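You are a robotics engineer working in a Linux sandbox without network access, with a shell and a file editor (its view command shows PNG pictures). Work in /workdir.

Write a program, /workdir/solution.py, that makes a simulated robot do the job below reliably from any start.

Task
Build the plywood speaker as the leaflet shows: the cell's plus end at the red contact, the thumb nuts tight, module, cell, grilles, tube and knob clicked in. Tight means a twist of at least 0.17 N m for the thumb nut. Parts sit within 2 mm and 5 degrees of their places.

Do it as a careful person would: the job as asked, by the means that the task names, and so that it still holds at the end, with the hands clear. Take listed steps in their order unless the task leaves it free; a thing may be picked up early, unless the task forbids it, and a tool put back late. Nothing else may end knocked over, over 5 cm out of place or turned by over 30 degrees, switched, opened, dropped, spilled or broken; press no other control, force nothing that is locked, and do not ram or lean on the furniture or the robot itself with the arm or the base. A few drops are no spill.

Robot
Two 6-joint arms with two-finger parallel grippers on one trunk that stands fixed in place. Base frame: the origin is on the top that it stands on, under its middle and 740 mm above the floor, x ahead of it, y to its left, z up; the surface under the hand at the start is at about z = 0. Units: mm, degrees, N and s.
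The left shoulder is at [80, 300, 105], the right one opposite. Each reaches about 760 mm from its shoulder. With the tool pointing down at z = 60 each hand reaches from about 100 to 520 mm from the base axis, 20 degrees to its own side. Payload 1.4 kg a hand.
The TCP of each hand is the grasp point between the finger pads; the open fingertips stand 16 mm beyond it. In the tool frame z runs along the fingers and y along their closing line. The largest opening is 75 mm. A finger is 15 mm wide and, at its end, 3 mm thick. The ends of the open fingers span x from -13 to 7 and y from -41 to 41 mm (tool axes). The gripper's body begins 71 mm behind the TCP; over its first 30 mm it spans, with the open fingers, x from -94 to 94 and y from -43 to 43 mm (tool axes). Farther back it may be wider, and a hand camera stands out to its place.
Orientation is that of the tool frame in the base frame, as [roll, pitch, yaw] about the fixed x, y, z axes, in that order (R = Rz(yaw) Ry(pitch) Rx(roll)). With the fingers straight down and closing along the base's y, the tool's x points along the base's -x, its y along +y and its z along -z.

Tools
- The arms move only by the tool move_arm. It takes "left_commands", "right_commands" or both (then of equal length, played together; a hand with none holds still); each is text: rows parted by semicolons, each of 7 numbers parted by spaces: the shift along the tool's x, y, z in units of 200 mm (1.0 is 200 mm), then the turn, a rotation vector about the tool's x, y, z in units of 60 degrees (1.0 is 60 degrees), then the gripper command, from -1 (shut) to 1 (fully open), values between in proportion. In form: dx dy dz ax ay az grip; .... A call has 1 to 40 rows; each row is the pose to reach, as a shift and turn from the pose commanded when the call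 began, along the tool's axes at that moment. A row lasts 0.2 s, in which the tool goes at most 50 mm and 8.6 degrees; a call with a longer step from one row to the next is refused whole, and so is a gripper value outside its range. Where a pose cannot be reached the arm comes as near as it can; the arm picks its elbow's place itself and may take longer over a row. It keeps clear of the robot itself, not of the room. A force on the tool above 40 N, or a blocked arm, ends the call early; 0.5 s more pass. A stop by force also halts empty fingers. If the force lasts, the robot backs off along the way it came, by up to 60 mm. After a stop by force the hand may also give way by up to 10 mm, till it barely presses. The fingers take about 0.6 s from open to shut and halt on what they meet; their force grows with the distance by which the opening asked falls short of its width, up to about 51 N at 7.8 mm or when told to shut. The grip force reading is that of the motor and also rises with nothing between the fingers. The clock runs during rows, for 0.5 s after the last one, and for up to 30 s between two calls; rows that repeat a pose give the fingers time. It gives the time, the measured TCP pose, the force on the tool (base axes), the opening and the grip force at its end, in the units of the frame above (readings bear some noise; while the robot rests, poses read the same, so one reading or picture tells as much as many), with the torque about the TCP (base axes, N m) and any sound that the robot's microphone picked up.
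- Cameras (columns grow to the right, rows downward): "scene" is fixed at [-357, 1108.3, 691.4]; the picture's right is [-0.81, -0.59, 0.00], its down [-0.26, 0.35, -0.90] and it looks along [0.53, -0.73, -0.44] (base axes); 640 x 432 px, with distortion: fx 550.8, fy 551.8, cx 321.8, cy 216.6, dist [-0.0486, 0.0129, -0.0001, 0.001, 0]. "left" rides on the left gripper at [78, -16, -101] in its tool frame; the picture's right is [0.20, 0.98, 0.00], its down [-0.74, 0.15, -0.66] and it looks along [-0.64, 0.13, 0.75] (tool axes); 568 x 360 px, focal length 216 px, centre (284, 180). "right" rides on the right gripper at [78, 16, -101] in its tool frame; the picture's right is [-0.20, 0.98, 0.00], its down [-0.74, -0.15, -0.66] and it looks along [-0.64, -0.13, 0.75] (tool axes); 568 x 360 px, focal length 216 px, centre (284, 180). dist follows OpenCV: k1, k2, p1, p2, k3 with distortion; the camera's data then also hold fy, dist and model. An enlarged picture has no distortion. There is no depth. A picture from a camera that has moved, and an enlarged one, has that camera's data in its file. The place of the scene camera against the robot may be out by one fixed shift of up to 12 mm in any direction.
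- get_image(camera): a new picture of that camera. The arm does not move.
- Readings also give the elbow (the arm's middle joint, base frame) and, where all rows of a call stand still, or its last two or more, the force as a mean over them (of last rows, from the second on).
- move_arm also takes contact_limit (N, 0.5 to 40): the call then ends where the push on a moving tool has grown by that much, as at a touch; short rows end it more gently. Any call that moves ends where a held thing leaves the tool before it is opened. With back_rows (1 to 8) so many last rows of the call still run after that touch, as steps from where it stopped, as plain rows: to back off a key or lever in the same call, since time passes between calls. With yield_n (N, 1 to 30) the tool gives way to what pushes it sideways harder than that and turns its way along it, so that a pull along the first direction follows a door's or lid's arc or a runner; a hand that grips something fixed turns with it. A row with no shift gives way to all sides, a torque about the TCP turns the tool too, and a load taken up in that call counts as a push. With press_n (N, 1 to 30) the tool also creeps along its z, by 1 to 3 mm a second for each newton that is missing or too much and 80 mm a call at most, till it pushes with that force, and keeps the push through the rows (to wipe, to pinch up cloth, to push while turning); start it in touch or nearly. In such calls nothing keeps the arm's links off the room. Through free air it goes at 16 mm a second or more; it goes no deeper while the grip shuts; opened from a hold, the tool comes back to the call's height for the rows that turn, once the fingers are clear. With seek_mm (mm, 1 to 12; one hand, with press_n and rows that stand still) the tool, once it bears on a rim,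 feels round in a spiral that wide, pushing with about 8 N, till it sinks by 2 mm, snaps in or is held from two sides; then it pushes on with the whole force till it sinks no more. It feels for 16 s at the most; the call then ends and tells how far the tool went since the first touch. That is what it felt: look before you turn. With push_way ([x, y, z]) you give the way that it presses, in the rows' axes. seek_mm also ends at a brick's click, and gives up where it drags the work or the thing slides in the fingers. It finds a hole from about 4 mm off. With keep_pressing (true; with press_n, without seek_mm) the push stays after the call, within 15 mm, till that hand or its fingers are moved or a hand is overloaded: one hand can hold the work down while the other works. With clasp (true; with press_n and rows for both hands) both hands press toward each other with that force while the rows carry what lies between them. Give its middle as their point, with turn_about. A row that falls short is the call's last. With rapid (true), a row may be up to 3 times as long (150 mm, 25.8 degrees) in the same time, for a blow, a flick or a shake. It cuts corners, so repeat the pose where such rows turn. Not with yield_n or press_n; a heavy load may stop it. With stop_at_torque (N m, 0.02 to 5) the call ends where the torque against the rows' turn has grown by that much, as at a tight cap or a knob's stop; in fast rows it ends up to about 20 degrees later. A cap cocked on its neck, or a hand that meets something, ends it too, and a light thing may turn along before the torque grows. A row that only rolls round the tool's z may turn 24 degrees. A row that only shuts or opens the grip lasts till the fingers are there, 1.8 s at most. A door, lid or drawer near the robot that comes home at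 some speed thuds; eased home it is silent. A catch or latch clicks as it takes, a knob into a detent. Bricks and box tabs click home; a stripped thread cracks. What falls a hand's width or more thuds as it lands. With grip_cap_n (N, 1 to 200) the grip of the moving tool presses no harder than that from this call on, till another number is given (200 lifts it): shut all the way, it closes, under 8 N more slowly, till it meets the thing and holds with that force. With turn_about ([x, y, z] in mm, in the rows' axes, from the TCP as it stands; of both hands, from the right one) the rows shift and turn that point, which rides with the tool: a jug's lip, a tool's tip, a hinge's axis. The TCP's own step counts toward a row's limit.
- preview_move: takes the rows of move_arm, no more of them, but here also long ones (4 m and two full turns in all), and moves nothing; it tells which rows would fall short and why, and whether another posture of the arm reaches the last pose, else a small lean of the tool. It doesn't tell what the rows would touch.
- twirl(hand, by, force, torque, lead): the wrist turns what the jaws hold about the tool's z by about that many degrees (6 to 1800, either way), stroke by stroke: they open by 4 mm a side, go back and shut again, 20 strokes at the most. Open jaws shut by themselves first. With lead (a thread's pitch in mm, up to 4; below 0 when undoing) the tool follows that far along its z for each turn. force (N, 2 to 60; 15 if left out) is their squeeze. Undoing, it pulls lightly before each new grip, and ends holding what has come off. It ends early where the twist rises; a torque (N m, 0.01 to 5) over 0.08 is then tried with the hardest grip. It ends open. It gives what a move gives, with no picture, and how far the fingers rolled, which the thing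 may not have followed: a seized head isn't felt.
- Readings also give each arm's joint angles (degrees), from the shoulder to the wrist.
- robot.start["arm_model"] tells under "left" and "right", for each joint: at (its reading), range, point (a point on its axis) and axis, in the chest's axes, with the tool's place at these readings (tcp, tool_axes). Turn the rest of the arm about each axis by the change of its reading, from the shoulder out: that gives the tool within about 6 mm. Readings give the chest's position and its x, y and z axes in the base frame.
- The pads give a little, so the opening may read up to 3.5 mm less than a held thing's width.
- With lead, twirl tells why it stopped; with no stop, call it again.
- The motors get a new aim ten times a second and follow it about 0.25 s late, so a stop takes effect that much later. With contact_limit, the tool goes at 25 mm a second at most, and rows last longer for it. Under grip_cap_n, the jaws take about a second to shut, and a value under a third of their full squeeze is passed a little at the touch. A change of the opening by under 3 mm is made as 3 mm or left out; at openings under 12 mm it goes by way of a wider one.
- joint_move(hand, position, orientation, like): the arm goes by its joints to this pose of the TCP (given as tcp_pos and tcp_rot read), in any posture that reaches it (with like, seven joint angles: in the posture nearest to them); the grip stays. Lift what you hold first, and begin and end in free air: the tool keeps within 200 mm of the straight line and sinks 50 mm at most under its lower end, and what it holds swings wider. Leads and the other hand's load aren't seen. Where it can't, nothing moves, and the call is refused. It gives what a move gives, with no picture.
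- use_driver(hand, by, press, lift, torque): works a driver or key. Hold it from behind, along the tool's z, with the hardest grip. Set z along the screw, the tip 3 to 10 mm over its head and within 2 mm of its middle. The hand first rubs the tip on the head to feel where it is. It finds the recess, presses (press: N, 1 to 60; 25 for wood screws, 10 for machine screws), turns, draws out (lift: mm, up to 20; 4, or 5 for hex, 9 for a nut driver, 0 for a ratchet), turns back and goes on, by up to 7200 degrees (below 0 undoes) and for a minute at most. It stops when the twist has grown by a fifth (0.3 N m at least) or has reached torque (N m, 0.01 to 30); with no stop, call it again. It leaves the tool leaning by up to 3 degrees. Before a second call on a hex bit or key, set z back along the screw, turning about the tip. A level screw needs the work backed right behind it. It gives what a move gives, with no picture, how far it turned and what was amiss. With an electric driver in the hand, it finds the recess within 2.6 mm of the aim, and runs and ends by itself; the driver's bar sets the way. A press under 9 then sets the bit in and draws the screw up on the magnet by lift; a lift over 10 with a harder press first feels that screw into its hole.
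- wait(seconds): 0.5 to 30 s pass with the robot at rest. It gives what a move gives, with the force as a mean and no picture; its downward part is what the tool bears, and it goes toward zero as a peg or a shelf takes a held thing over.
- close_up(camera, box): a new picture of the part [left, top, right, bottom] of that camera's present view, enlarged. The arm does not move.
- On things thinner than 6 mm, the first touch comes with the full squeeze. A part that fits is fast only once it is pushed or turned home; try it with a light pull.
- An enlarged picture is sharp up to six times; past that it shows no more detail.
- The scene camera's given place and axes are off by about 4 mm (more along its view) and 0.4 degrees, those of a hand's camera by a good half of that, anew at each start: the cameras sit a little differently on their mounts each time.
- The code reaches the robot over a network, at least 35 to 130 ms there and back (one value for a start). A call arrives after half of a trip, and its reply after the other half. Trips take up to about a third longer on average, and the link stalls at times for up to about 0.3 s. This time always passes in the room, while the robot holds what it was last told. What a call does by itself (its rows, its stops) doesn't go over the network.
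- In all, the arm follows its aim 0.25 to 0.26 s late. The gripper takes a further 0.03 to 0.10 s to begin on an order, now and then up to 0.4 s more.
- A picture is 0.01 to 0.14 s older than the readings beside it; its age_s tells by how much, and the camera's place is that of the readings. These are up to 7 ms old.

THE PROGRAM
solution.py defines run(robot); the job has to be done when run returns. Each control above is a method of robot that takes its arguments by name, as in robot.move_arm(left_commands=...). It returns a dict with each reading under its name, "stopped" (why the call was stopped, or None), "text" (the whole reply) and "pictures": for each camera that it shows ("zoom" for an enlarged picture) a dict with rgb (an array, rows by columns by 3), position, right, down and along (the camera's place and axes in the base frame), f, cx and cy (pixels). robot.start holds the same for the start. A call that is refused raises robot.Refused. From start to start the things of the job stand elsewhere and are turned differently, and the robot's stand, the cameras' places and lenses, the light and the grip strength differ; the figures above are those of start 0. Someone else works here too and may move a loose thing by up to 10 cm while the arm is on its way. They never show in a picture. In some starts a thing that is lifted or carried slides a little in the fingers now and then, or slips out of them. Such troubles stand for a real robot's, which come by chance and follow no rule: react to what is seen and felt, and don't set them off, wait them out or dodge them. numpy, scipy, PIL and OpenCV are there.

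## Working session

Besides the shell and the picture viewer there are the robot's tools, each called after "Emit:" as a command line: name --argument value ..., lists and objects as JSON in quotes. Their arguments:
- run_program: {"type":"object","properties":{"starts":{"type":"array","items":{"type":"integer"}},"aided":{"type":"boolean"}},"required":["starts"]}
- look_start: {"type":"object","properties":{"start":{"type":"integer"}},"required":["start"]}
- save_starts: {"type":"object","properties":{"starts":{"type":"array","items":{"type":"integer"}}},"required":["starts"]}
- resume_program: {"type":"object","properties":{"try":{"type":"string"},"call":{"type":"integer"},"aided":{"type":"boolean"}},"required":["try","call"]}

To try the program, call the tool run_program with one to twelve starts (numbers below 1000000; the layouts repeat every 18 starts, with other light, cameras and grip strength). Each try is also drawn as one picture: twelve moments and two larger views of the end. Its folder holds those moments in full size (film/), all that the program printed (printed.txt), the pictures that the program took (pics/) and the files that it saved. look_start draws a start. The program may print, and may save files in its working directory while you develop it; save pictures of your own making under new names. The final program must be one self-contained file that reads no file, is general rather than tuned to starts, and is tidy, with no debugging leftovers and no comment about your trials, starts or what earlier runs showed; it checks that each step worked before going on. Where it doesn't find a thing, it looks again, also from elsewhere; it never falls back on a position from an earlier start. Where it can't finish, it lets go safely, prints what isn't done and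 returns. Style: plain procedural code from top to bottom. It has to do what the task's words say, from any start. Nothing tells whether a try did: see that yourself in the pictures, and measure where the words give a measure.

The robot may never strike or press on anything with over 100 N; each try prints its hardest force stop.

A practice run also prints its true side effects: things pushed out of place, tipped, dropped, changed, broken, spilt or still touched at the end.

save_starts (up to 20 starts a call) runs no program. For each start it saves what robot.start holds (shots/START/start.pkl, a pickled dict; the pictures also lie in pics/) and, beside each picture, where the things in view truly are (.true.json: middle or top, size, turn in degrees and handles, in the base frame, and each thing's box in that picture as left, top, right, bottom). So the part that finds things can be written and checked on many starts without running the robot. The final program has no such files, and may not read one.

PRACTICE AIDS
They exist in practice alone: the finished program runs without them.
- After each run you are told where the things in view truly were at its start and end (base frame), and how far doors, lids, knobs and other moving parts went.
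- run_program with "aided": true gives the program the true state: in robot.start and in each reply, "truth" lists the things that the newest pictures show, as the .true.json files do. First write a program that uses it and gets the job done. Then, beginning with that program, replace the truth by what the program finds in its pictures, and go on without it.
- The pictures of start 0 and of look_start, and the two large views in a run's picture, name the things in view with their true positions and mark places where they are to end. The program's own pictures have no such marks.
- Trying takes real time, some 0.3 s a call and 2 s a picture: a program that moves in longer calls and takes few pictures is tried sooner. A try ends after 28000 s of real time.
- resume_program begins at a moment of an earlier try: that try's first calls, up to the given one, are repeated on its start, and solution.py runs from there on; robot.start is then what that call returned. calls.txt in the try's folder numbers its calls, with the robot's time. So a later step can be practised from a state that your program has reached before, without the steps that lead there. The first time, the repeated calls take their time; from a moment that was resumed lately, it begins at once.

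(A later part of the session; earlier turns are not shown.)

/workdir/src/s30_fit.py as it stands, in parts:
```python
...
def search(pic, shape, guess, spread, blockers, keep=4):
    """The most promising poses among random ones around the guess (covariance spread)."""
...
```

```bash
cd /workdir; cat src/s60_see.py | sed -n 1,250p
```

```text
# ---------------------------------------------------------------- seeing

def new_thing(kind, frame="base", T=np.eye(4)):
    return SimpleNamespace(kind=kind, frame=frame, pose=T, merit=0.0, done=False, shunned=[], misses=0, seat=None, home=None)


def frame_pose(w, frame):
    if frame in SIDE:
        return true_tool(w.arms[frame])
    return np.eye(4) if frame == "base" else pose_of(w, w.marks[frame])


def pose_of(w, thing):
    """A thing's pose in the base frame; it is kept in the frame of the board, cabinet or hand that has it."""
    return frame_pose(w, thing.frame) @ thing.pose


def set_pose(w, thing, T, frame):
    thing.frame, thing.pose = frame, inv(frame_pose(w, frame)) @ T


def take_picture(w, hand, box=None):
    """A picture, or a close-up, with where its camera truly was and what the fingers hid."""
    arm = w.arms[hand]
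    if box is None:
        pic = call(w, "get_image", camera=hand)["pictures"][hand]
    else:
        pic = call(w, "close_up", camera=hand, box=[float(v) for v in box])["pictures"]["zoom"]
    return dict(pic, hand=hand, balance=arm.balance, camera=true_camera(arm),
                fingers=(fingers_shape(arm.gap), inv(camera_mount(arm)), 0.8))


def zoom_on(w, hand, points, margin=8.0, most=3.6):
    """A close-up of these points of the base frame, or None if they are not in view."""
    seen = apply(inv(true_camera(w.arms[hand])), points)
    uv = seen[:, :2] / np.maximum(seen[:, 2:], 1) * 216 + [284, 180]
    pad = margin * 216 / max(np.median(seen[:, 2]), 40)
    low, high = np.clip(uv.min(0) - pad, 0, [568, 360]), np.clip(uv.max(0) + pad, 0, [568, 360])
    if (high - low).min() < 2 * pad:
        return None
    size = np.array([568, 360]) * max(((high - low) / [568, 360]).max(), 1 / most)
    corner = np.clip((low + high - size) / 2, 0, [568, 360] - size)
    return take_picture(w, hand, np.r_[corner, corner + size])


def bounds(shape):
    corners = np.vstack(shape["corners"])
    middle = (corners.min(0) + corners.max(0)) / 2
    return middle, norm(corners - middle, axis=1).max()


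def blockers(w, pic, shape, T, thing=None):
    """The fingers and the other things that may hide a shape at pose T in the camera's frame."""
    to_camera, found = inv(pic["camera"]), [pic["fingers"]]
    middle, radius = bounds(shape)
    target = apply(T, middle)
    for other in w.things:
        U = to_camera @ pose_of(w, other)
        centre, size = bounds(SHAPES[other.kind])
        centre = apply(U, centre)
        cone = sum(math.degrees(math.asin(min(1, r / norm(c)))) for r, c in ((radius, target), (size, centre)))
        if other is not thing and angle_between(centre, target) < cone:
            found.append((SHAPES[other.kind], U, -0.6 if other.kind in ("board", "speaker") else 0.3))
    return found


def colour_share(pic, shape, T, hiders):
    """How well the picture has the shape's colours where they should show."""
    eye, matches = inv(T)[:3, 3], []
    for colour, points, normals in shape["patches"]:
        uv = np.round(project(pic, apply(T, points))).astype(int)
        keep = (uv >= 0).all(1) & (uv < pic["rgb"].shape[1::-1]).all(1)
        keep &= ((eye - points) * normals).sum(1) > 0.25 * norm(eye - points, axis=1)
        keep &= ~hidden(shape["solids"], eye, points + 2.5 * normals, -0.5)
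        for other, U, margin in hiders:
            keep &= ~hidden(other["solids"], inv(U)[:3, 3], apply(inv(U) @ T, points), margin)
        matches += list(colour_map(pic, colour)[uv[keep, 1], uv[keep, 0]])
    return float(np.mean(matches)) if matches else 0.5


def fit_thing(w, pic, thing, T, spread):
    """Fit a thing near pose T of the base frame; the result also holds the pose found there.

    A small part looks a little larger or smaller with the light, so its size says little of its distance."""
    camera, shape, small = pic["camera"], SHAPES[thing.kind], thing.kind in SMALL_KINDS
    guess = inv(camera) @ T
    hiders = blockers(w, pic, shape, guess, thing)
    ray = np.r_[inv(guess)[:3, 3], 0, 0, 0] * 0.013 * small
    if thing.kind in ROUND:
        spread = spread * np.outer(*[[1, 1, 1, 1, 1, 0.01]] * 2)
    spread = spread + np.outer(ray, ray)
    found = fit(pic, shape, guess, spread, hiders, 5 if small else 1)
    off = to_vector(inv(guess) @ found["T"])
    found["pose"] = camera @ pose(found["T"][:3, :3], found["T"][:3, 3] * (1 + 0.013 * ray @ inv(spread) @ off))
    found["strain"] = math.sqrt(off @ inv(spread) @ off)
    found["colour"] = colour_share(pic, shape, found["T"], hiders)
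    return found


def spread_for(T, sigmas):
    """A covariance in the frame of pose T from sigmas along and about the base axes."""
    R = np.kron(np.eye(2), T[:3, :3])
    return R.T @ np.diag(np.square(sigmas)) @ R


def calibrate_fingers(w, hand):
    """See where the open fingers stand in the hand's camera."""
    arm = w.arms[hand]
    pic = take_picture(w, hand, (160, 90, 408, 247))
    guess, H = expected(w, arm, "fingers")
    found = fit(pic, fingers_shape(arm.gap), guess, H @ w.cov @ H.T + 4 * FIT_FLOOR)
    if found["share"] > 0.35:
        learn(w, arm, "fingers", found)


def track(w, pic, name):
    """Fit a landmark where it is expected and learn from that. Returns the fit, or None if it is not seen there."""
    arm, thing = w.arms[pic["hand"]], w.marks[name]
    guess, H = expected(w, arm, name)
    shape, pic["camera"] = SHAPES[thing.kind], true_camera(arm)
    if len(visible_edges(pic, shape, guess, blockers(w, pic, shape, guess, thing))[0]) < 40:
        return None
    doubt = H @ w.cov @ H.T
    found = fit_thing(w, pic, thing, thing.pose, 2 * doubt + np.diag(np.square([0.7, 0.7, 0.7, 0.3, 0.3, 0.3])))
    off = to_vector(inv(guess) @ found["T"])
    surprise = off @ inv(doubt + fit_noise(found)) @ off
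    if found["share"] <= (0.3 if name == "board" else 0.42) or found["count"] <= 25 or surprise >= 60:
        return None
    learn(w, arm, name, found)
    pic["camera"] = true_camera(arm)
    return found


def ground_height(w, xy, tilt=0):
    """The height of the mat or the table at these places, for a thing at this tilt; NaN where it cannot rest so."""
    if "board" not in w.marks:
        return np.zeros(len(xy))
    board = w.marks["board"].pose
    beyond = (np.abs((xy - board[:2, 3]) @ board[:2, :2]) - [160, 360]).max(1)
    if tilt == LEANING:
        return np.where(np.abs(beyond - 5) < 25, 0.0, np.nan)
    return np.where(beyond < 0, board[2, 3], 0.0)


def covered(w, pic, kinds):
    """A mask of what the gripper and the known things of these kinds cover in the picture."""
    mask = np.zeros(pic["rgb"].shape[:2], np.uint8)
    placed = [pic["fingers"][:2]]
    placed += [(SHAPES[t.kind], inv(pic["camera"]) @ pose_of(w, t)) for t in w.things if t.kind in kinds]
    for shape, T in placed:
        for corners in shape["corners"]:
            seen = apply(T, corners)
            if seen[:, 2].max() > 20:
                outline = np.clip(project(pic, seen), -20000, 20000).astype(np.int32)
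                cv2.fillConvexPoly(mask, cv2.convexHull(outline), 1)
    return cv2.dilate(mask, np.ones((5, 5), np.uint8))


def blot(pic, mask, points, radius):
    """Mark in the mask what lies within so many mm of these points of the base frame."""
    for point in apply(inv(pic["camera"]), points):
        cv2.circle(mask, project(pic, point).clip(-999, 1999).astype(int), int(radius * pic["f"] / max(point[2], 60)), 1, -1)


def look_up(pic, image, seen):
    """The image's values at points of the camera's frame; -1 outside the picture."""
    uv = project(pic, seen).astype(np.float32)
    flat = np.round(uv).astype(np.int32)
    inside = (flat >= 0).all(-1) & (flat < image.shape[::-1]).all(-1)
    return np.where(inside, image[flat[..., 1] * inside, flat[..., 0] * inside], -1)


def colour_votes(pic, shape, maps, R, places):
    """For the shape turned by R at each place: its patches' summed match, and how many show and should."""
    origins = apply(inv(pic["camera"]), places).astype(np.float32)
    R = (pic["camera"][:3, :3].T @ R).astype(np.float32)
    votes = np.zeros((3, len(places)))
    for colour, points, normals in shape["patches"]:
        values = look_up(pic, maps[colour], origins[:, None] + points.astype(np.float32) @ R.T)
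        facing = origins @ (normals @ R.T).T < -0.25 * norm(origins, axis=1, keepdims=True)
        votes += [(facing * values.clip(0, 1)).sum(1), (facing & (values >= 0)).sum(1), facing.sum(1)]
    return votes


def masked_maps(pic, shape, unseen):
    return {colour: np.where(unseen, -1, colour_map(pic, colour)) for colour, _, _ in shape["patches"]}


def ground_grid(w, area, step):
    places = np.mgrid[area[0]:area[1]:step, area[2]:area[3]:step].reshape(2, -1).T
    return np.c_[places, ground_height(w, places)]


def scan_large(w, pics, kind):
    """The pose at which these pictures together best show the board's, cabinet's or panel's colours."""
    shape, height = SHAPES[kind], KINDS[kind.replace("speaker", "cabinet")][2][0][1]
    places = ground_grid(w, (200, 440, -200, 240) if kind == "board" else (100, 520, -240, 280), 10)
    places[:, 2] = 11 * (kind != "board") + height
    maps = [masked_maps(pic, shape, covered(w, pic, []) | ((colour_map(pic, "plain") < 0.5) & (kind == "board"))) for pic in pics]
    best = (-1.0, None)
    for yaws in (np.arange(-3, 4, 3) if kind == "board" else np.arange(0, 180, 12), np.arange(-9, 10, 3)):
        if best[1] is not None:
            places, yaws = best[1][:3, 3] + np.mgrid[-16:17:4, -16:17:4, :1].reshape(3, -1).T, yaws + heading(best[1][:, 0])
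        for yaw in yaws:
            match, shown, full = sum(colour_votes(pic, shape, m, rz(yaw), places) for pic, m in zip(pics, maps))
            scores = (match - 0.62 * shown) / np.sqrt(shown + 0.05 * full + 1)
            if scores.max() > best[0]:
                best = (scores.max(), pose(rz(yaw), places[scores.argmax()]))
    return best[1]


def scan_small(w, pic, kind, rests):
    """Poses on the mat or table at which the picture has this kind's colours, the best first."""
    shape, main = SHAPES[kind], SHAPES[kind]["patches"][0][0]
    middle, radius = bounds(shape)
    unseen = covered(w, pic, [k for k in SHAPES if k != "board"])
    if main == "wood":
        blot(pic, unseen, apply(w.marks["board"].pose, frame_points(158, 358, -4, 4)), 8)
    if main == "dark":
        bars = [(x, y + side, z) for x in range(-48, 49, 4) for y in (200, 260) for side in (-4, 4) for z in (2, 9)]
        blot(pic, unseen, apply(w.marks["board"].pose, bars), 4)
    maps = masked_maps(pic, shape, unseen)
    from_main = cv2.distanceTransform((cv2.blur(maps[main], (5, 5)) < 0.5).astype(np.uint8), cv2.DIST_L2, 3)
    grid = ground_grid(w, (60, 620, -560, 600), 3 if radius < 25 else 4)
    grid = grid[apply(inv(w.marks["board"].pose), grid)[:, 0] < 225]
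    ways = np.array([rz(a)[:, 0] for a in range(0, 360, 30)])
    results = []
    for tilt, height in rests:
        places = np.c_[grid[:, :2], ground_height(w, grid[:, :2], tilt) + height]
        places = places[np.isfinite(places[:, 2])]
        centres = apply(inv(pic["camera"]), places + [0, 0, (tipped(kind, 0, tilt) @ middle)[2]])
        gaps = look_up(pic, from_main, centres) * centres[:, 2] / pic["f"]
        places = places[(gaps >= 0) & (gaps < 12) & (centres[:, 2] > 0)]
        turn = 360 if tilt % 180 else KINDS[kind][1]
        for yaw in np.arange(0, max(turn, 1), 15 if turn < 360 or tilt != LEANING else 45) if len(places) else ():
            R = tipped(kind, yaw, tilt)
            match, shown, full = colour_votes(pic, shape, maps, R, places)
            scores = match / np.maximum(shown, 0.8 * np.maximum(full, 1))
            top = np.flatnonzero(scores > 0.6)
            outline = apply(inv(pic["camera"]), places[top, None] + np.vstack(shape["corners"])[::2] @ R.T)
            outmost = np.argmax(outline / outline[..., 2:] @ ways.T, axis=1)
            halo = np.take_along_axis(outline, outmost[..., None], axis=1) + 4 * ways
            scores = scores[top] - 0.6 * look_up(pic, maps[main], halo).clip(0, 1).mean(1)
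            results += [(scores[k], pose(R, places[top[k]])) for k in np.argsort(-scores)[:40] if scores[k] > 0.55]
    best = []
    for score, T in sorted(results, key=lambda result: -result[0]):
        rivals = [U for _, U in best if norm(U[:2, 3] - T[:2, 3]) < radius]
        if len(best) < 8 and len(rivals) < 2 and all(norm(to_vector(inv(U) @ T)[3:]) > 17 for U in rivals):
            best.append((score, T))
    return [T for _, T in best]
```

```bash
cd /workdir; grep -n "^11[0-3] \|^ *11[0-3][ :]" runs/052_start139/calls.txt | cut -c1-400; grep -n "===== panel" -A14 runs/052_start127/log.txt | grep -v "settle\|fit#.*panel"| cut -c1-150; for s in 115 131 132 133 136 141; do echo $s;  grep -n "===== panel" -A6 runs/052_start$s/log.txt | grep  "fit#.*cabinet"| cut -c1-150; done; cat src/s50_move.py
```

```text
110:110 153.7 s close_up
111:111 159.0 s move_arm
112:112 159.1 s get_image
113:113 161.6 s move_arm
183:[208] ===== panel t=308 wall 1523
184-[208] PLAN panel (357 -25 26) left cost 1.5 lean 1 stop None t=308
185-[209] travel left (338.2 -26.0 64.6) q (53 44 56 77 90 -34) miss (-0.1 -0.3 -0.6 0.2 -0.1 -0.1)
186-[210] fit#95 cabinet z1.0 e0.45 c0.86 n77 s3.3 d (1.9 -0.9 -1.4) (-0.4 -0.5 0.4)
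188-[210] fit#97 board z1.0 e0.93 c1.00 n51 s0.3 d (0.1 0.0 0.1) (0.0 -0.1 -0.0)
190-[212] fit#98 cabinet z1.0 e0.80 c1.00 n110 s7.8 d (5.6 0.8 -1.2) (-0.8 -0.1 0.7)
192-[212] fit#100 board z1.0 e0.90 c1.00 n46 s0.2 d (0.1 -0.0 0.1) (-0.0 -0.0 0.0)
194-[218] open_to 0 gap 63.8 force 54
197-[220] held (-0.0 19.8 12.9) z (-0.029 0.019 -0.999) gap 63.8
115
150-[151] fit#68 cabinet z1.0 e0.88 c1.00 n164 s1.3 d (0.7 -0.7 -0.4) (0.2 0.0 -0.2)
131
131-[129] fit#65 cabinet z1.0 e0.45 c0.73 n81 s5.4 d (2.6 -2.3 -2.9) (-0.1 -1.3 -0.1)
132
138-[134] fit#63 cabinet z1.0 e0.80 c1.00 n188 s1.8 d (1.3 1.2 -0.4) (0.3 -0.1 -0.3)
133
135-[141] fit#58 cabinet z1.0 e0.91 c1.00 n175 s2.0 d (1.3 -1.1 -0.5) (0.4 -0.1 -0.0)
136
182-[193] fit#86 cabinet z1.0 e0.86 c1.00 n117 s3.5 d (1.6 -1.5 -1.3) (-0.3 -0.0 0.8)
141
149-[151] fit#67 cabinet z1.0 e0.82 c1.00 n114 s2.0 d (0.3 -0.4 -1.9) (-0.2 -0.1 0.3)
# ---------------------------------------------------------------- room for the hand

PULSE_GAIN = np.array([0.42, 0.6, 0.65, 0.48, 0.38, 0.52])
PULSE_SCATTER = np.array([0.06, 0.1, 0.12, 0.11, 0.05, 0.1])


def surroundings_shape():
    """The table, the arms' feet and the camera pole."""
    s = new_shape()
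    add_box(s, (-400, 1000), (-1000, 1000), (-200, 0), edges=False)
    add_round(s, 0, 55, 500, 45)
    for hand in SIDE:
        add_round(s, 0, 40, 140, 40, *shoulder(hand)[:2])
    return s


def beside_board_shape():
    """Space kept free round the board, for the leaflet that leans behind it and for what lies at its ends."""
    s = new_shape()
    add_solid(s, [(x, y, z) for x, z in ((192, -11), (360, 250), (400, -11)) for y in (-230, 200)])
    heap = np.array([(10, 366), (-55, 366), (-150, 410), (-215, 480), (-215, 660), (75, 660), (75, 440)])
    add_solid(s, [(*(size * (point - [-50, 540]) + [-50, 540]), z) for point in heap for size, z in ((1, -11), (1, 25), (0.7, 100))])
    add_box(s, (-120, 185), (-660, -378), (-11, 28), edges=False)
    return s


def unseen_shape():
    s = new_shape()
    add_box(s, (100, 700), (-700, 700), (0, 100), edges=False)
    return s


SURROUNDINGS, BESIDE_BOARD, UNSEEN = surroundings_shape(), beside_board_shape(), unseen_shape()


def obstacles(w, without=()):
    """The convex solids that stand about, as bounds and planes in the base frame."""
    placed = [(SURROUNDINGS, np.eye(4))]
    placed += [(BESIDE_BOARD, w.marks["board"].pose)] if w.surveyed else [(UNSEEN, np.eye(4))]
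    placed += [(SHAPES[thing.kind], pose_of(w, thing)) for thing in w.things
               if thing.frame not in SIDE and not any(thing is other for other in without)]
    solids = []
    for shape, T in placed:
        for planes, corners in zip(shape["solids"], shape["corners"]):
            corners = apply(T, corners)
            solids.append((corners.min(0), corners.max(0), planes @ inv(T)))
    return solids


def hand_points(gap):
    """Points all over the gripper and its camera, in the tool's frame."""
    points = []
    for z in (16, 13, 10, 6, 2, -3, -8, -14, -20, -27, -35, -44):
        back = np.interp(-z, [-16, 6, 27, 45], [-4.5, -22.9, -49, -66])
        thick = np.interp(-z, [-16, 11.1, 44], [2.9, 7.7, 20.8])
        for part in np.linspace(0, 1, int((7 - back) / 7) + 2):
            outside = thick + part * (min(thick, 5) - thick)
            points += [(7 + part * (back - 7), side * (gap / 2 + y), z) for side in (-1, 1) for y in (0, outside)]
    points += [(x, y, -52) for x in np.linspace(-98, 14, 9) for y in np.linspace(-62, 62, 9)]
    points += [(x, y, z) for x in (-92, 14) for y in (-62, 0, 62) for z in (-75, -100)]
    points += [(x, y, z) for x in (-76, -12) for y in (-25, 25) for z in (-130, -170, -200)]
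    points += [(x, y, z) for x in (45, 80, 106) for y in (-30, 0, 30) for z in (-94, -125)]
    return np.array(points, float)


def clearances(solids, poses, points, cap=25.0, doubt=0.04):
    """For each tool pose, how far the points stay from the solids, less an allowance for their lever."""
    placed = (points @ poses[:, :3, :3].transpose(0, 2, 1) + poses[:, None, :3, 3]).reshape(-1, 3)
    gaps = np.full(len(placed), cap + 10.0)
    low, high = placed.min(0) - cap, placed.max(0) + cap
    for first, last, planes in solids:
        if (first < high).all() and (last > low).all():
            near = np.flatnonzero(placed[:, 2] < last[2] + cap)
            near = near[((placed[near, :2] > first[:2] - cap) & (placed[near, :2] < last[:2] + cap)).all(1)]
            gaps[near] = np.minimum(gaps[near], (placed[near] @ planes[:, :3].T + planes[:, 3]).max(1, initial=-99))
    allowance = doubt * np.maximum(norm(points, axis=1) - 25, 0)
    return np.minimum((gaps.reshape(len(poses), -1) - allowance).min(1), cap)


def own_gap(hand, q, points):
    """How far the hand stays from the arm's own foot, shoulder and upper arm, and from the other arm when parked."""
    T = shift(*-shoulder(hand)[:2]) @ forward(hand, q)
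    body, camera = apply(T, points[points[:, 0] < 40]), apply(T, [92, -16 * SIDE[hand], -110])
    swing = rz(-SIDE[hand] * q[0])
    upper, to_camera = swing @ ry(q[1])[:, 2], camera - swing @ [20, 0, 105]
    across = np.vstack([body, camera]) * [1, -SIDE[hand], 1]
    return min((np.abs(body) - [37, 95, 73]).max(1).min(),
               np.maximum(np.hypot(body[:, 0], body[:, 1]) - 60, body[:, 2] - 130).min(),
               max(math.hypot(*camera[:2]) - 69, camera[2] - 144),
               norm(to_camera - upper * np.clip(to_camera @ upper, 0, UPPER_ARM)) - 49,
               np.maximum(555 - across[:, 1], across[:, 0] - 320).min())


def carried_points(arm):
    points = hand_points(arm.gap)
    if arm.held is None:
        return points
    shape = SHAPES[arm.held.kind]
    return np.vstack([points, apply(arm.held.pose, np.vstack([shape["points"][::3]] + shape["corners"]))])


# ---------------------------------------------------------------- moving

def send(w, hand, aims, **options):
    """Play joint aims as rows of move_arm. Returns the reason of a stop, or None."""
    arm, steps, stride = w.arms[hand], [], 3 if options.get("rapid") else 1
    for before, aim in zip([arm.aim] + aims, aims):
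        move = to_vector(inv(forward(hand, before)) @ forward(hand, aim))
        n = int(max(norm(move[:3]) / 46, norm(move[3:]) / 8.2) / stride) + 1
        steps += [np.clip(before + (aim - before) * (k + 1) / n, LOWEST + 0.3, HIGHEST - 0.3) for k in range(n)]
    while steps:
        rows, start, turn = [], inv(forward(hand, arm.aim)), np.zeros(3)
        while steps and len(rows) < 40 and norm(turn) < 240:
            arm.aim = steps.pop(0)
            move = to_vector(start @ forward(hand, arm.aim))
            turn = move[3:] * (1 - 360 / norm(move[3:])) if norm(move[3:] - turn) > 180 else move[3:]
            rows.append(np.r_[move[:3] / 200, turn / 60, arm.grip])
        text = "; ".join(" ".join(f"{value:.6f}" for value in row) for row in rows)
        reading = take_reading(w, call(w, "move_arm", **{hand + "_commands": text}, **options))
        if reading["stopped"] or "out of reach" in reading["text"]:
            arm.aim, arm.sure = arm.q, False
            return reading["stopped"] or "the arm cannot get there"
    return None


def at_rest(arm, q):
    """The aim at which the joints have no urge to leave q."""
    return q + (arm.drag[0] - arm.drag[1]) / 2


def resync(w, hand):
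    """After a stop the commanded pose is not known: command it anew, in free air."""
    arm = w.arms[hand]
    arm.aim = np.clip(at_rest(arm, arm.q), LOWEST + 0.3, HIGHEST - 0.3)
    T = forward(hand, arm.aim)
    angles = Rotation.from_matrix(T[:3, :3]).as_euler("xyz", degrees=True)
    take_reading(w, call(w, "joint_move", hand=hand, position=T[:3, 3].tolist(), orientation=angles.tolist(),
                         like=np.insert(arm.q, 2, 0).tolist()))
    arm.sure = True


def eased(n):
    """So many shares of a way that starts and ends softly."""
    speeds = np.minimum(np.minimum(np.arange(n) + 0.6, n - 0.7 - np.arange(n)), 1.8)
    return np.cumsum(speeds) / speeds.sum()


def follow(w, hand, path, extra=0.0, **options):
    """Go through these joint angles, one a row, leading each joint by its friction."""
    arm, aims, trend = w.arms[hand], [], np.zeros(6)
    first, play = arm.q, arm.play
    for step, q in zip(np.diff([first] + path, axis=0), path):
        trend = np.clip(trend + step / 0.3, -1, 1)
        aims.append(at_rest(arm, q) + trend * arm.drag.mean(0) + extra)
    stopped = send(w, hand, aims + [aims[-1], aims[-1], at_rest(arm, path[-1])], **options)
    if stopped:
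        return stopped
    short = path[-1] - arm.q
    for step in np.diff([first + short] + path, axis=0):
        play = np.clip(play + step / BACKLASH, -1, 1)
    arm.play = play
    for j in np.flatnonzero((np.abs(path[-1] - path[max(len(path) - 5, 0)]) > 0.8) & arm.sure & (not options)):
        arm.drag[int(trend[j] < 0), j] += 0.3 * np.clip(short[j] * trend[j], -0.6, 0.6)
    return None


def glide(w, hand, way, pace=36.0):
    """Go softly to each of these joint angles in turn."""
    path, way = [], [np.clip(q, LOWEST + 1, HIGHEST - 1) for q in way]
    for a, b in zip([w.arms[hand].q] + way, way):
        length = norm(np.diff([forward(hand, a + (b - a) * part)[:3, 3] for part in (0, 0.5, 1)], axis=0), axis=1).sum()
        turn = max(np.abs(b - a).max(), norm(to_vector(inv(forward(hand, a)) @ forward(hand, b))[3:]))
        path += [a + (b - a) * part for part in eased(int(max(length / pace, turn / 7)) + 3)]
    stopped = follow(w, hand, path)
    if stopped:
        raise Trouble(stopped)


def straight(w, hand, T, pace=25.0):
    """Move the tool along a straight line to its true pose T."""
    arm = w.arms[hand]
    goal = joints_for(arm, T)
    if room(goal) < 0.5:
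        raise Trouble("out of reach")
    glide(w, hand, [goal], pace)


def raised(arm, q, height):
    """Joint angles with the tool so much higher: straight up while that can be, then by the shoulder.

    Close to the arm's own foot the way slants outward."""
    lifts, T, points = np.linspace(0, height, 12), forward(arm.hand, q), hand_points(arm.gap)
    outward = T[:2, 3] - shoulder(arm.hand)[:2]
    for slant in (0, 0.25, 0.5) if height > 17 and norm(outward) < 170 else (0,):
        ways = inverse(arm.hand, np.array([shift(*(outward / norm(outward) * slant * z), z) for z in lifts]) @ T)
        if own_gap(arm.hand, ways[-1], points) > 10:
            break
    k = int(np.cumprod(room(ways[1:]) > min(2, room(q))).sum())
    reach = norm(forward(arm.hand, ways[k])[:2, 3] - shoulder(arm.hand)[:2]) - 20
    return ways[k] - [0, math.degrees((height - lifts[k]) / max(reach, 150)), 0, 0, 0, 0]


def rise(w, hand, height, pace=25.0):
    arm = w.arms[hand]
    glide(w, hand, [raised(arm, arm.q, height)], pace)
    if not arm.sure:
        resync(w, hand)


def way_to(w, hand, goal):
    """How much room the best way to these joint angles lacks, and its corners.

    It leads up and over whatever stands between; where that is not enough it also swings out from the robot."""
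    arm, solids = w.arms[hand], obstacles(w)
    points, levels = carried_points(arm), [true_tool(arm, q)[2, 3] for q in (arm.q, goal)]
    choices = []
    for out in (0, 40, 80, 120):
        for level in np.arange(min(levels), max(levels) + 150, 14):
            a, b = (raised(arm, q, level - z) if level > z + 3 else q for q, z in zip((arm.q, goal), levels))
            corners = [a] + [joints_for(arm, shift(x=out) @ true_tool(arm, q)) for q in (a, b) if out] + [b]
            way = np.vstack([np.linspace(p, q, int(np.abs(q - p).max() / 2.5) + 3) for p, q in zip(corners, corners[1:])])
            if out and room(way).min() < 2:
                continue
            gaps = clearances(solids, np.array([true_tool(arm, q) for q in way]), points)
            own = [own_gap(hand, q, points) for q in way]
            needed = min(16, 2 + 0.25 * norm(true_tool(arm, a)[:2, 3] - true_tool(arm, b)[:2, 3]) + 0.2 * abs(a[5] - b[5]))
            lack = max(needed - gaps.min(), 0) + 0.2 * max(min(own[0], own[-1], 8) - min(own), 0)
            choices.append((lack, [q for q in corners if q is not arm.q and q is not goal] + [goal]))
            if lack == 0:
                break
        best = min(choices, key=lambda choice: choice[0])
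        if best[0] < 8:
            break
    return best


def travel(w, hand, goal):
    arm = w.arms[hand]
    if not arm.sure:
        resync(w, hand)
    glide(w, hand, way_to(w, hand, goal)[1], 38 if arm.held is None else 30)


def settle(w, hand, T, tolerance, point=(0, 0, 10), levers=(0.6, 0.6, 0.5)):
    """Bring a point of the tool to where it is at pose T, by short pulses on the joints that do most good.

    The levers say how many mm of error a degree about each base axis is worth."""
    arm = w.arms[hand]
    J = jacobian(hand, arm.q)
    J[:3] += np.cross(np.radians(J[3:].T), T[:3, :3] @ point).T
    J *= np.array([1, 1, 0.6, *levers])[:, None] / tolerance
    misses = []
    for _ in range(12):
        miss = J @ (joints_for(arm, T) - arm.q)
        misses.append(norm(miss))
        if misses[-1] < 1 or len(misses) > 5 and min(misses[-5:]) > 0.9 * min(misses[:-5]) and misses[-1] < 1.3 * min(misses):
            break
        choices = []
        for used in itertools.product((False, True), repeat=6):
            want = np.linalg.solve((J * used).T @ (J * used) + 0.05 * np.eye(6), (J * used).T @ miss)
            choices.append((norm(miss - J @ want) ** 2 + 0.5 * norm(J * used * PULSE_SCATTER) ** 2, want))
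        want = min(choices[1:], key=lambda choice: choice[0])[1]
        way, before = np.sign(want), arm.q
        want = want - arm.errors[PLAY] * (way - arm.play) * np.abs(way)
        if np.abs(want).max() > 1.5:
            straight(w, hand, T)
            continue
        kick = 1.5 * way * np.where(way > 0, *arm.drag) + want / PULSE_GAIN
        stopped = send(w, hand, [np.where(way, before + kick, at_rest(arm, before)), at_rest(arm, before + want)])
        if stopped:
            raise Trouble(stopped)
        for j in np.flatnonzero(way):
            short = (want[j] - arm.q[j] + before[j]) * way[j] / PULSE_GAIN[j] / 1.5
            arm.drag[int(way[j] < 0), j] += 0.5 * np.clip(short, -0.4, 0.4)
        arm.drag = np.clip(arm.drag, DRAG - 0.7, DRAG + 0.9)
    return misses[-1] < 1


def open_to(w, hand, gap, **options):
    """Set the fingers' opening, the arm holding still."""
    arm = w.arms[hand]
    arm.grip = float(np.clip(gap / 37.5 - 1, -1, 1))
    return send(w, hand, [arm.aim] * 2, **options)
```

```bash
cd /workdir; cat > dev/st_cab.py <<'E'
import re,glob,collections
import numpy as np
rows=[]
for p in sorted(glob.glob('runs/04[29]_*/log.txt')+glob.glob('runs/05[02]_*/log.txt')):
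    for l in open(p):
        m=re.search(r'\[(\d+)\]\s+fit#(\d+) (cabinet|speaker) z([\d.]+) e([\d.]+) c([\d.]+) n(\d+) s([\d.]+)',l)
        if m: rows.append((p[5:-8],int(m[1]),int(m[2]),m[3],float(m[4]),float(m[5]),float(m[6]),int(m[7]),float(m[8])))
for kind in('cabinet','speaker'):
    R=[r for r in rows if r[3]==kind and r[7]>25]
    print(kind,len(R))
    H=np.histogram2d([r[5] for r in R],[r[6] for r in R],bins=[[0,.42,.47,.52,.57,.62,.7,1.01],[0,.3,.5,.6,.7,.8,.9,1.01]])[0].astype(int)
    print(H)
    c=collections.defaultdict(list)
    for r in R:
        if .42<r[5]<.57: c[r[0]].append('%d:z%.0f,%.2f/%.2f,s%.0f'%(r[1],r[4],r[5],r[6],r[8]))
    for k,v in c.items(): print(k,len(v),' '.join(v[:7]))
E
python3 dev/st_cab.py
```

```text
cabinet 1238
[[   0    4    0    0    0    0    0]
 [   0   19    0    0    1    1    0]
 [   0    4    0    0    0    1    1]
 [   0    0    0    0    0    0    1]
 [   0    0    0    0    0    0    0]
 [   0    0    0    0    0    0    0]
 [   0    2    4   19   40   41 1100]]
052_start127 12 210:z1,0.45/0.86,s3 223:z1,0.44/0.44,s3 224:z1,0.44/0.44,s2 227:z1,0.47/0.42,s2 228:z1,0.45/0.42,s1 229:z1,0.48/0.42,s3 348:z1,0.44/0.47,s2
052_start131 3 129:z1,0.45/0.73,s5 132:z1,0.55/1.00,s7 143:z1,0.44/0.43,s5
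052_start139 11 112:z1,0.51/0.82,s7 116:z1,0.50/1.00,s5 125:z1,0.43/0.47,s5 129:z1,0.47/0.42,s2 130:z1,0.45/0.42,s1 131:z1,0.43/0.42,s2 261:z1,0.43/0.44,s4
speaker 3516
[[   0    0    0    0    0    0    0]
 [   0    0    0    0    0    0    0]
 [   0    0    0    0    0    0    0]
 [   0    0    0    0    0    0    1]
 [   0    0    0    0    0    0   27]
 [   0    0    1    0    1   16  147]
 [  11    8   60   13   30   75 3126]]
042_start55 1 1016:z1,0.56/1.00,s1
```

```bash
cd /workdir; sed -i "s/(cabinet|speaker)/(cabinet|speaker|panel)/; s/in('cabinet','speaker')/in('panel',)/" dev/st_cab.py; python3 dev/st_cab.py | cut -c1-200; for x in "131 389" "127 563" "139 663"; do set -- $x; echo "== $1"; grep -n "^\[$2\] PRINT" -B22 -A7 runs/052_start$1/log.txt | grep -v "settle\|fit#.*board"| cut -c1-140; done
```

```text
panel 973
[[  0   0   0   0   0   0   0]
 [  0   0   0   0   0   0   0]
 [  0   0   0   0   0   0   0]
 [  0   0   0   0   0   0   0]
 [  0   0   0   0   0   0   0]
 [  0   0   0   0   0   0   5]
 [  0   0   0   0   1   7 960]]
== 131
419-[369] travel right (235.4 -369.5 160.2) q (-18 -8 104 81 91 -12) miss (0.1 -0.3 0.4 0.7 0.3 0.1)
420-[370] travel left (326.3 38.1 54.4) q (44 37 71 74 92 -1) miss (0.5 0.6 0.6 0.0 -0.2 0.4)
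421-[371] fit#225 speaker z1.0 e0.98 c1.00 n115 s4.2 d (-2.8 0.5 0.5) (0.0 -0.0 0.9)
423-[372] fit#227 nut z3.6 e0.81 c0.98 n107 s0.4 d (0.0 -0.3 0.5) (-0.9 -0.1 -0.0)
424-[372] fit#228 nut z3.6 e0.81 c0.98 n107 s0.7 d (0.2 -0.1 0.1) (-0.2 -0.1 -0.0)
426-[374] fit#229 speaker z1.0 e0.96 c1.00 n93 s4.5 d (-3.6 0.3 -0.8) (0.1 -0.1 0.7)
428-[375] fit#231 nut z3.6 e0.83 c0.95 n109 s0.6 d (-0.2 -0.8 0.5) (-0.6 -0.1 -0.0)
429-[375] fit#232 nut z3.6 e0.83 c0.95 n109 s0.7 d (0.2 -0.1 0.1) (-0.3 -0.1 0.0)
431-[382] open_to 0 gap 20.3 force 51
432-[384]  fit#233 nut z3.6 e0.80 c1.00 n71 s0.5 d (-0.3 0.2 -0.0) (-0.1 -0.0 -0.0)
433-[384] held (0.4 -0.1 4.0) z (0.003 0.001 -1.000) gap 20.3
434-[385] travel left (277.5 186.6 118.1) q (27 6 100 76 93 4) miss (0.3 -0.3 -0.1 0.3 0.3 0.4)
435-[386]  fit#234 speaker z1.0 e0.88 c0.99 n342 s4.7 d (-3.3 0.5 -0.5) (-0.1 -0.1 0.9)
437-[387]  fit#236 speaker z3.5 e0.86 c1.00 n65 s4.4 d (-2.5 -0.2 0.0) (-0.2 -0.1 0.9)
438-[389]   fit#237 speaker z2.7 e0.89 c1.00 n90 s6.6 d (-2.8 -0.6 0.4) (-0.3 -0.0 0.8)
439-[389]  LIFT nut -0.1 real
440-[389] held_fast False (278.4 185.2 127.7)
441:[389] PRINT trouble: the speaker is not where it was
442-[392]  travel left (237.0 370.8 161.4) q (-18 -6 102 86 94 -2) miss (-0.1 -0.6 0.2 0.2 0.3 -0.3)
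443-[393]  travel right (222.8 37.4 142.0) q (66 18 78 63 91 1) miss (0.1 -0.0 -0.4 0.1 -0.1 -0.2)
444-[394]  fit#238 speaker z1.0 e0.77 c1.00 n370 s0.6 d (-2.2 -0.6 -0.3) (0.1 -0.2 0.4)
446-[398]  fit#240 speaker z1.0 e0.77 c1.00 n369 s0.1 d (-0.0 -0.0 -0.1) (0.0 -0.0 0.0)
448-[398] FOUND cabinet (234.3 64.4 69.9) -90.0
== 127
645-[547] fit#281 speaker z1.0 e0.85 c1.00 n76 s1.2 d (0.2 -0.6 0.2) (0.1 0.1 0.3)
647-[548] fit#283 nut z3.6 e0.84 c0.93 n110 s0.3 d (0.1 -0.3 0.1) (0.7 0.0 0.0)
648-[548] fit#284 nut z3.6 e0.83 c0.93 n110 s0.4 d (0.1 -0.1 0.0) (0.2 -0.0 0.0)
650-[551] open_to 0 gap 20.5 force 55
651-[553]  fit#285 nut z3.6 e0.75 c0.96 n63 s0.3 d (0.1 -0.0 0.0) (-0.0 -0.2 -0.0)
652-[553] held (-0.3 -0.0 5.2) z (0.003 0.001 -1.000) gap 20.5
653-[554] travel right (151.1 134.1 118.4) q (72 37 57 86 89 110) miss (0.1 -0.0 -0.5 0.4 -0.2 -0.0)
654-[555]  fit#286 speaker z1.0 e0.79 c1.00 n231 s1.7 d (-1.3 1.2 -0.0) (-0.1 -0.1 -0.2)
656-[556]  fit#288 speaker z3.5 e0.82 c1.00 n160 s1.9 d (-0.6 0.4 1.5) (-0.3 -0.1 -0.1)
657-[556]   fit#289 nut z3.5 e0.76 c0.98 n65 s0.8 d (0.1 0.0 0.0) (0.4 0.5 -0.0)
658-[556]  held (-0.4 0.1 5.2) z (-0.011 0.000 -1.000) gap 20.5
659-[556] watch (1.34 0.72 23.29)(-0.9 0.6 0.2)
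661-[560]  fit#290 speaker z1.0 e0.74 c0.90 n204 s4.5 d (-0.3 3.6 0.1) (-0.3 0.0 0.0)
663-[561]  fit#292 speaker z3.5 e0.88 c1.00 n151 s5.2 d (-0.3 3.7 1.6) (-0.5 -0.1 -0.0)
664-[563]   fit#293 speaker z2.8 e0.69 c1.00 n185 s5.2 d (-0.1 3.4 0.3) (-0.4 -0.0 -0.0)
665-[563]  LIFT nut -0.6 real
666-[563] held_fast False (151.5 133.7 114.8)
667:[563] PRINT trouble: the speaker is not where it was
668-[566]  travel right (177.8 -17.5 137.9) q (66 4 96 65 91 6) miss (-0.1 0.3 -0.0 0.1 0.2 0.1)
669-[567]  fit#294 speaker z1.0 e0.76 c1.00 n347 s0.8 d (-0.2 3.1 0.0) (-0.2 0.2 -0.4)
671-[571]  fit#296 speaker z1.0 e0.76 c1.00 n348 s0.2 d (-0.1 0.1 0.0) (-0.0 0.1 -0.0)
673-[571] FOUND cabinet (193.2 14.6 70.0) -89.8
674-[572] travel right (287.0 -24.2 50.2) q (50 30 84 65 90 -1) miss (-0.1 -0.1 -0.1 -0.2 0.1 0.0)
== 139
825-[648]  fit#364 speaker z1.0 e0.97 c0.91 n126 s1.2 d (0.9 0.6 0.2) (-0.0 0.1 -0.1)
827-[649]   fit#366 nut z3.5 e0.78 c1.00 n101 s0.6 d (-0.0 0.1 -0.0) (-0.3 -0.3 0.0)
828-[649]  held (13.7 0.0 11.0) z (0.268 -0.003 -0.963) gap 18.0
829-[649] watch (-0.74 -1.68 22.85)(0.4 -0.2 0.1)
831-[652]  fit#367 speaker z1.0 e0.97 c0.91 n115 s0.5 d (0.3 0.0 -0.3) (0.0 0.0 -0.0)
833-[653]   fit#369 nut z3.5 e0.78 c1.00 n100 s0.4 d (-0.0 0.1 -0.0) (-0.1 -0.2 -0.0)
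834-[653]  held (13.7 0.0 11.0) z (0.265 -0.002 -0.964) gap 18.0
835-[653] watch (-0.18 -0.39 13.12)(0.9 0.4 0.5)
836-[654]  fit#370 speaker z2.6 e0.99 c0.95 n56 s0.3 d (0.0 -0.1 0.4) (0.2 -0.2 0.0)
837-[654] LIFT nut 0.2 free
838-[655]  dip 5.0 (241.2 -112.0 105.9) (-1.3 -0.1 0.0)
839-[656]  sink (1.5) (241.2 -112.6 104.8) F (2.1 -0.6 5.5) clicks 1
840-[657]  shake (0.7 3.0) (241.1 -112.8 104.6) F (0.1 -0.5 3.0) clicks 1
841-[658]  sink (1.5) (240.7 -112.2 104.7) F (0.3 -1.0 5.9) clicks 1
842-[659]  shake (1.2 3.0) (240.7 -112.2 104.6) F (-1.1 -0.3 1.4) clicks 1
843-[660]      ! move_arm stopped in row 1 (right hand): the held thing left the tool; the commanded pose is now the measured one [] 
844-[660]  sink (1.5) (242.6 -115.2 103.0) F (-0.2 -0.2 1.4) clicks 1
845-[662]   fit#371 speaker z1.0 e0.97 c0.82 n98 s4.2 d (-1.6 2.9 -0.2) (-0.0 0.1 -0.1)
847:[663] PRINT trouble: the speaker is not where it was
848-[667]  travel right (240.0 -369.2 161.8) q (-18 -6 102 85 90 -8) miss (-0.0 -0.1 -0.4 0.4 -0.3 0.0)
849-[668]  travel left (219.5 -74.4 142.3) q (67 27 66 71 91 4) miss (0.1 -0.2 -0.4 0.5 -0.2 -0.1)
850-[669]  fit#373 speaker z1.0 e0.87 c1.00 n140 s3.2 d (-1.0 2.5 -0.5) (0.4 -0.4 -0.1)
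852-[673]  fit#375 speaker z1.0 e0.87 c1.00 n138 s1.7 d (-0.6 0.5 -0.0) (0.2 -0.4 -0.1)
854-[674]  fit#377 nut z3.6 e0.44 c0.87 n69 s1.4 d (2.0 -2.4 1.3) (-1.3 1.4 1.7)
```

```bash
cd /workdir; grep -n "do not get to" runs/052_*/log.txt | cut -c1-120; for x in "136"; do grep -n "PRINT.*do not get to" -B16 runs/052_start$x/log.txt | grep -v "fit#.*\(board\|cabinet\|speaker\|panel\)"| cut -c1-150 | head -90; done
```

```text
runs/052_start131/log.txt:248:[233] PRINT trouble: the fingers do not get to the nut
runs/052_start132/log.txt:340:[288] PRINT trouble: the fingers do not get to the nut
runs/052_start133/log.txt:504:[438] PRINT trouble: the fingers do not get to the nut
runs/052_start136/log.txt:58:[89] PRINT trouble: the fingers do not get to the cell
runs/052_start136/log.txt:72:[103] PRINT trouble: the fingers do not get to the cell
runs/052_start136/log.txt:86:[118] PRINT trouble: the fingers do not get to the cell
runs/052_start136/log.txt:247:[246] PRINT trouble: the fingers do not get to the nut
runs/052_start136/log.txt:370:[357] PRINT trouble: the fingers do not get to the nut
43-[73] SAVED 09 call 73 t 100.0
44-[73] ===== cell t=100 wall 1247
45-[73] PLAN cell (142 333 21) left cost 19.7 lean 26 stop None t=100
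46-[74] travel left (160.0 353.3 62.6) q (-13 -12 134 77 111 52) miss (-0.2 0.4 -0.1 0.2 0.6 0.1)
48-[76] fit#15 cell z2.2 e0.86 c1.00 n208 s0.6 d (-0.4 2.9 -0.1) (-0.7 0.3 0.1)
49-[76] fit#16 cell z2.2 e0.86 c1.00 n207 s1.1 d (0.0 -0.0 -0.0) (-0.5 0.2 -0.1)
50-[76] fit#17 cell z2.2 e0.78 c0.38 n189 s0.5 d (0.0 0.0 -0.0) (-0.2 0.1 0.1)
51-[77] settle True tol 1.5 (-0.4 0.1 1.5) (0.1 -0.4 -0.1)
53-[79] fit#19 cell z2.5 e0.86 c1.00 n192 s0.2 d (0.0 0.1 -0.2) (0.1 -0.0 -0.1)
54-[79] fit#20 cell z2.5 e0.86 c1.00 n189 s0.8 d (0.0 -0.1 -0.1) (-0.3 0.2 -0.0)
55-[79] fit#21 cell z2.5 e0.79 c0.39 n175 s0.3 d (0.0 0.0 -0.0) (-0.1 0.0 0.0)
56-[89] settle False tol 0.8 (-0.7 -0.4 3.1) (-0.4 1.1 0.2)
57-[89] TRACE goal (-13 -11 141 68 110 51) (0.1 -0.4 -0.1 1.5 -0.2 0.0) (0.0 0.4 -0.5 1.7 -0.1 0.0) (0.1 -0.6 -0.2 1.1 -0.1 -0.1) (-0.2 0.4 -0.8 1.3 -
58:[89] PRINT trouble: the fingers do not get to the cell
59-[91] PLAN cell (142 336 21) left cost 23.5 lean 26 stop None t=137
60-[92] travel left (159.2 355.8 60.5) q (-14 -12 134 76 111 51) miss (0.1 0.1 0.6 -0.5 0.6 0.5)
62-[94] fit#23 cell z2.1 e0.85 c1.00 n206 s0.3 d (-0.9 0.2 -0.1) (-0.5 0.2 0.9)
63-[94] fit#24 cell z2.1 e0.85 c1.00 n206 s1.2 d (0.0 -0.1 -0.0) (-0.5 0.2 -0.1)
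64-[94] fit#25 cell z2.1 e0.78 c0.38 n190 s0.6 d (0.0 0.0 -0.0) (-0.3 0.1 0.1)
65-[95] settle True tol 1.5 (-0.3 -0.1 -1.6) (0.3 -0.4 -0.0)
67-[97] fit#27 cell z2.5 e0.86 c1.00 n184 s0.2 d (-0.1 0.2 0.1) (0.0 -0.0 -0.2)
68-[97] fit#28 cell z2.5 e0.86 c1.00 n184 s0.9 d (-0.0 0.1 -0.0) (-0.4 0.2 -0.0)
69-[97] fit#29 cell z2.5 e0.78 c0.41 n170 s0.1 d (0.0 0.0 -0.0) (-0.1 0.0 0.0)
70-[103] settle False tol 0.8 (-2.1 -0.9 2.9) (-0.4 0.8 0.1)
71-[103] TRACE goal (-14 -11 141 68 110 51) (-0.0 -0.5 -0.2 1.2 -0.1 0.2) (-0.6 0.6 -0.7 1.3 -0.5 -0.7) (0.0 -0.7 -0.1 1.1 -0.2 0.0) (-0.0 0.4 -0.6 1.
72:[103] PRINT trouble: the fingers do not get to the cell
73-[105] PLAN cell (141 337 21) left cost 30.7 lean 26 stop None t=162
74-[106] travel left (158.9 358.5 60.0) q (-14 -12 134 75 111 51) miss (-0.1 0.4 0.5 -0.8 1.0 0.2)
76-[108] fit#31 cell z2.2 e0.86 c1.00 n208 s0.2 d (-0.3 -0.0 -0.3) (-0.4 0.2 0.3)
77-[108] fit#32 cell z2.2 e0.86 c1.00 n208 s1.2 d (0.1 -0.1 -0.1) (-0.5 0.2 -0.1)
78-[108] fit#33 cell z2.2 e0.78 c0.38 n190 s0.5 d (0.0 0.0 -0.0) (-0.2 0.1 0.1)
79-[110] settle True tol 1.5 (-0.4 0.4 -1.0) (0.2 -0.1 0.0)
81-[112] fit#35 cell z2.5 e0.87 c1.00 n188 s0.3 d (0.2 0.3 -0.1) (0.0 -0.0 -0.4)
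82-[112] fit#36 cell z2.5 e0.86 c1.00 n184 s0.9 d (0.0 -0.1 -0.1) (-0.4 0.2 -0.1)
83-[112] fit#37 cell z2.5 e0.78 c0.41 n170 s0.3 d (0.0 0.0 -0.0) (-0.1 0.0 0.0)
84-[118] settle False tol 0.8 (-1.2 -0.1 3.0) (-0.3 0.9 0.1)
85-[118] TRACE goal (-14 -11 141 68 110 51) (-0.2 -0.2 -0.4 1.0 0.1 0.0) (-0.3 0.7 -0.8 1.3 -0.0 -0.1) (-0.1 -0.7 -0.2 0.9 0.0 -0.0) (-0.0 0.7 -0.8 1.
86:[118] PRINT trouble: the fingers do not get to the cell
--
231-[232] PRINT in its place: panel
232-[232] SAVED 11 call 232 t 341.4
233-[232] ===== nut t=341 wall 1725
234-[232] PLAN nut (203 -136 26) left cost 6.0 lean 0 stop None t=341
235-[233] travel left (203.5 -134.9 62.6) q (65 49 50 82 88 73) miss (-0.2 -0.3 -0.1 0.2 0.0 -0.0)
238-[235] fit#112 nut z3.6 e0.80 c1.00 n106 s0.8 d (-3.0 -1.2 0.4) (0.6 -0.0 0.0)
239-[235] fit#113 nut z3.6 e0.80 c1.00 n105 s0.7 d (0.2 0.0 0.1) (0.2 -0.0 0.0)
240-[238] settle True tol 1.5 (0.7 -0.3 1.7) (-0.1 0.1 -0.2)
243-[240] fit#116 nut z3.6 e0.84 c0.98 n111 s0.4 d (-0.5 -0.0 -0.1) (0.4 0.2 0.0)
244-[240] fit#117 nut z3.6 e0.83 c0.98 n110 s0.5 d (-0.0 -0.1 0.0) (0.3 0.1 0.0)
245-[246] settle False tol 0.8 (1.9 -3.7 10.2) (-1.5 -0.2 -0.1)
246-[246] TRACE goal (66 49 56 76 88 74) (-0.1 -0.9 -0.9 0.1 -0.1 -0.5) (-0.2 -0.5 -1.5 0.7 -0.2 -0.4) (-0.3 -0.4 -1.6 0.8 -0.6 -0.5) (-0.2 -0.6 -1.2 
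247:[246] PRINT trouble: the fingers do not get to the nut
--
354-[344] ===== nut t=501 wall 2022
355-[344] PLAN nut (279 -242 22) right cost 45.2 lean 30 stop (318 -118 25) t=501
356-[345] travel right (276.7 -235.1 66.7) q (21 -38 149 43 108 115) miss (-0.1 0.2 -0.3 -0.3 0.2 0.2)
358-[347] fit#178 nut z3.6 e0.70 c1.00 n120 s0.3 d (1.0 0.6 0.2) (0.4 -0.1 1.1)
359-[347] best_rest tilt 90 -> 90
360-[347] fit#179 nut z3.6 e0.70 c1.00 n120 s0.1 d (-0.0 0.1 0.2) (0.0 -0.0 0.1)
361-[347] fit#180 nut z3.6 e0.70 c1.00 n120 s0.3 d (0.0 -0.2 0.0) (0.1 -0.0 -0.0)
362-[348] settle True tol 1.5 (0.7 0.0 0.5) (0.3 -0.1 0.0)
364-[350] fit#182 nut z3.6 e0.75 c0.92 n123 s0.5 d (0.5 0.3 0.2) (0.3 -0.1 0.1)
365-[350] best_rest tilt 90 -> 90
366-[350] fit#183 nut z3.6 e0.75 c0.92 n123 s0.2 d (-0.1 0.2 0.3) (0.0 -0.0 -0.2)
367-[350] fit#184 nut z3.6 e0.75 c0.92 n121 s0.5 d (0.0 -0.2 0.1) (0.2 -0.0 -0.0)
368-[357] settle False tol 0.8 (-2.3 -2.0 3.1) (-0.6 0.4 0.0)
369-[357] TRACE goal (20 -35 157 33 107 113) (-0.6 -0.7 -0.8 2.2 -0.0 -0.3) (-0.1 -0.7 -0.8 2.2 0.1 -0.2) (-0.3 -0.7 -0.8 2.1 0.1 -0.3) (-0.0 -0.7 -0.
370:[357] PRINT trouble: the fingers do not get to the nut
```

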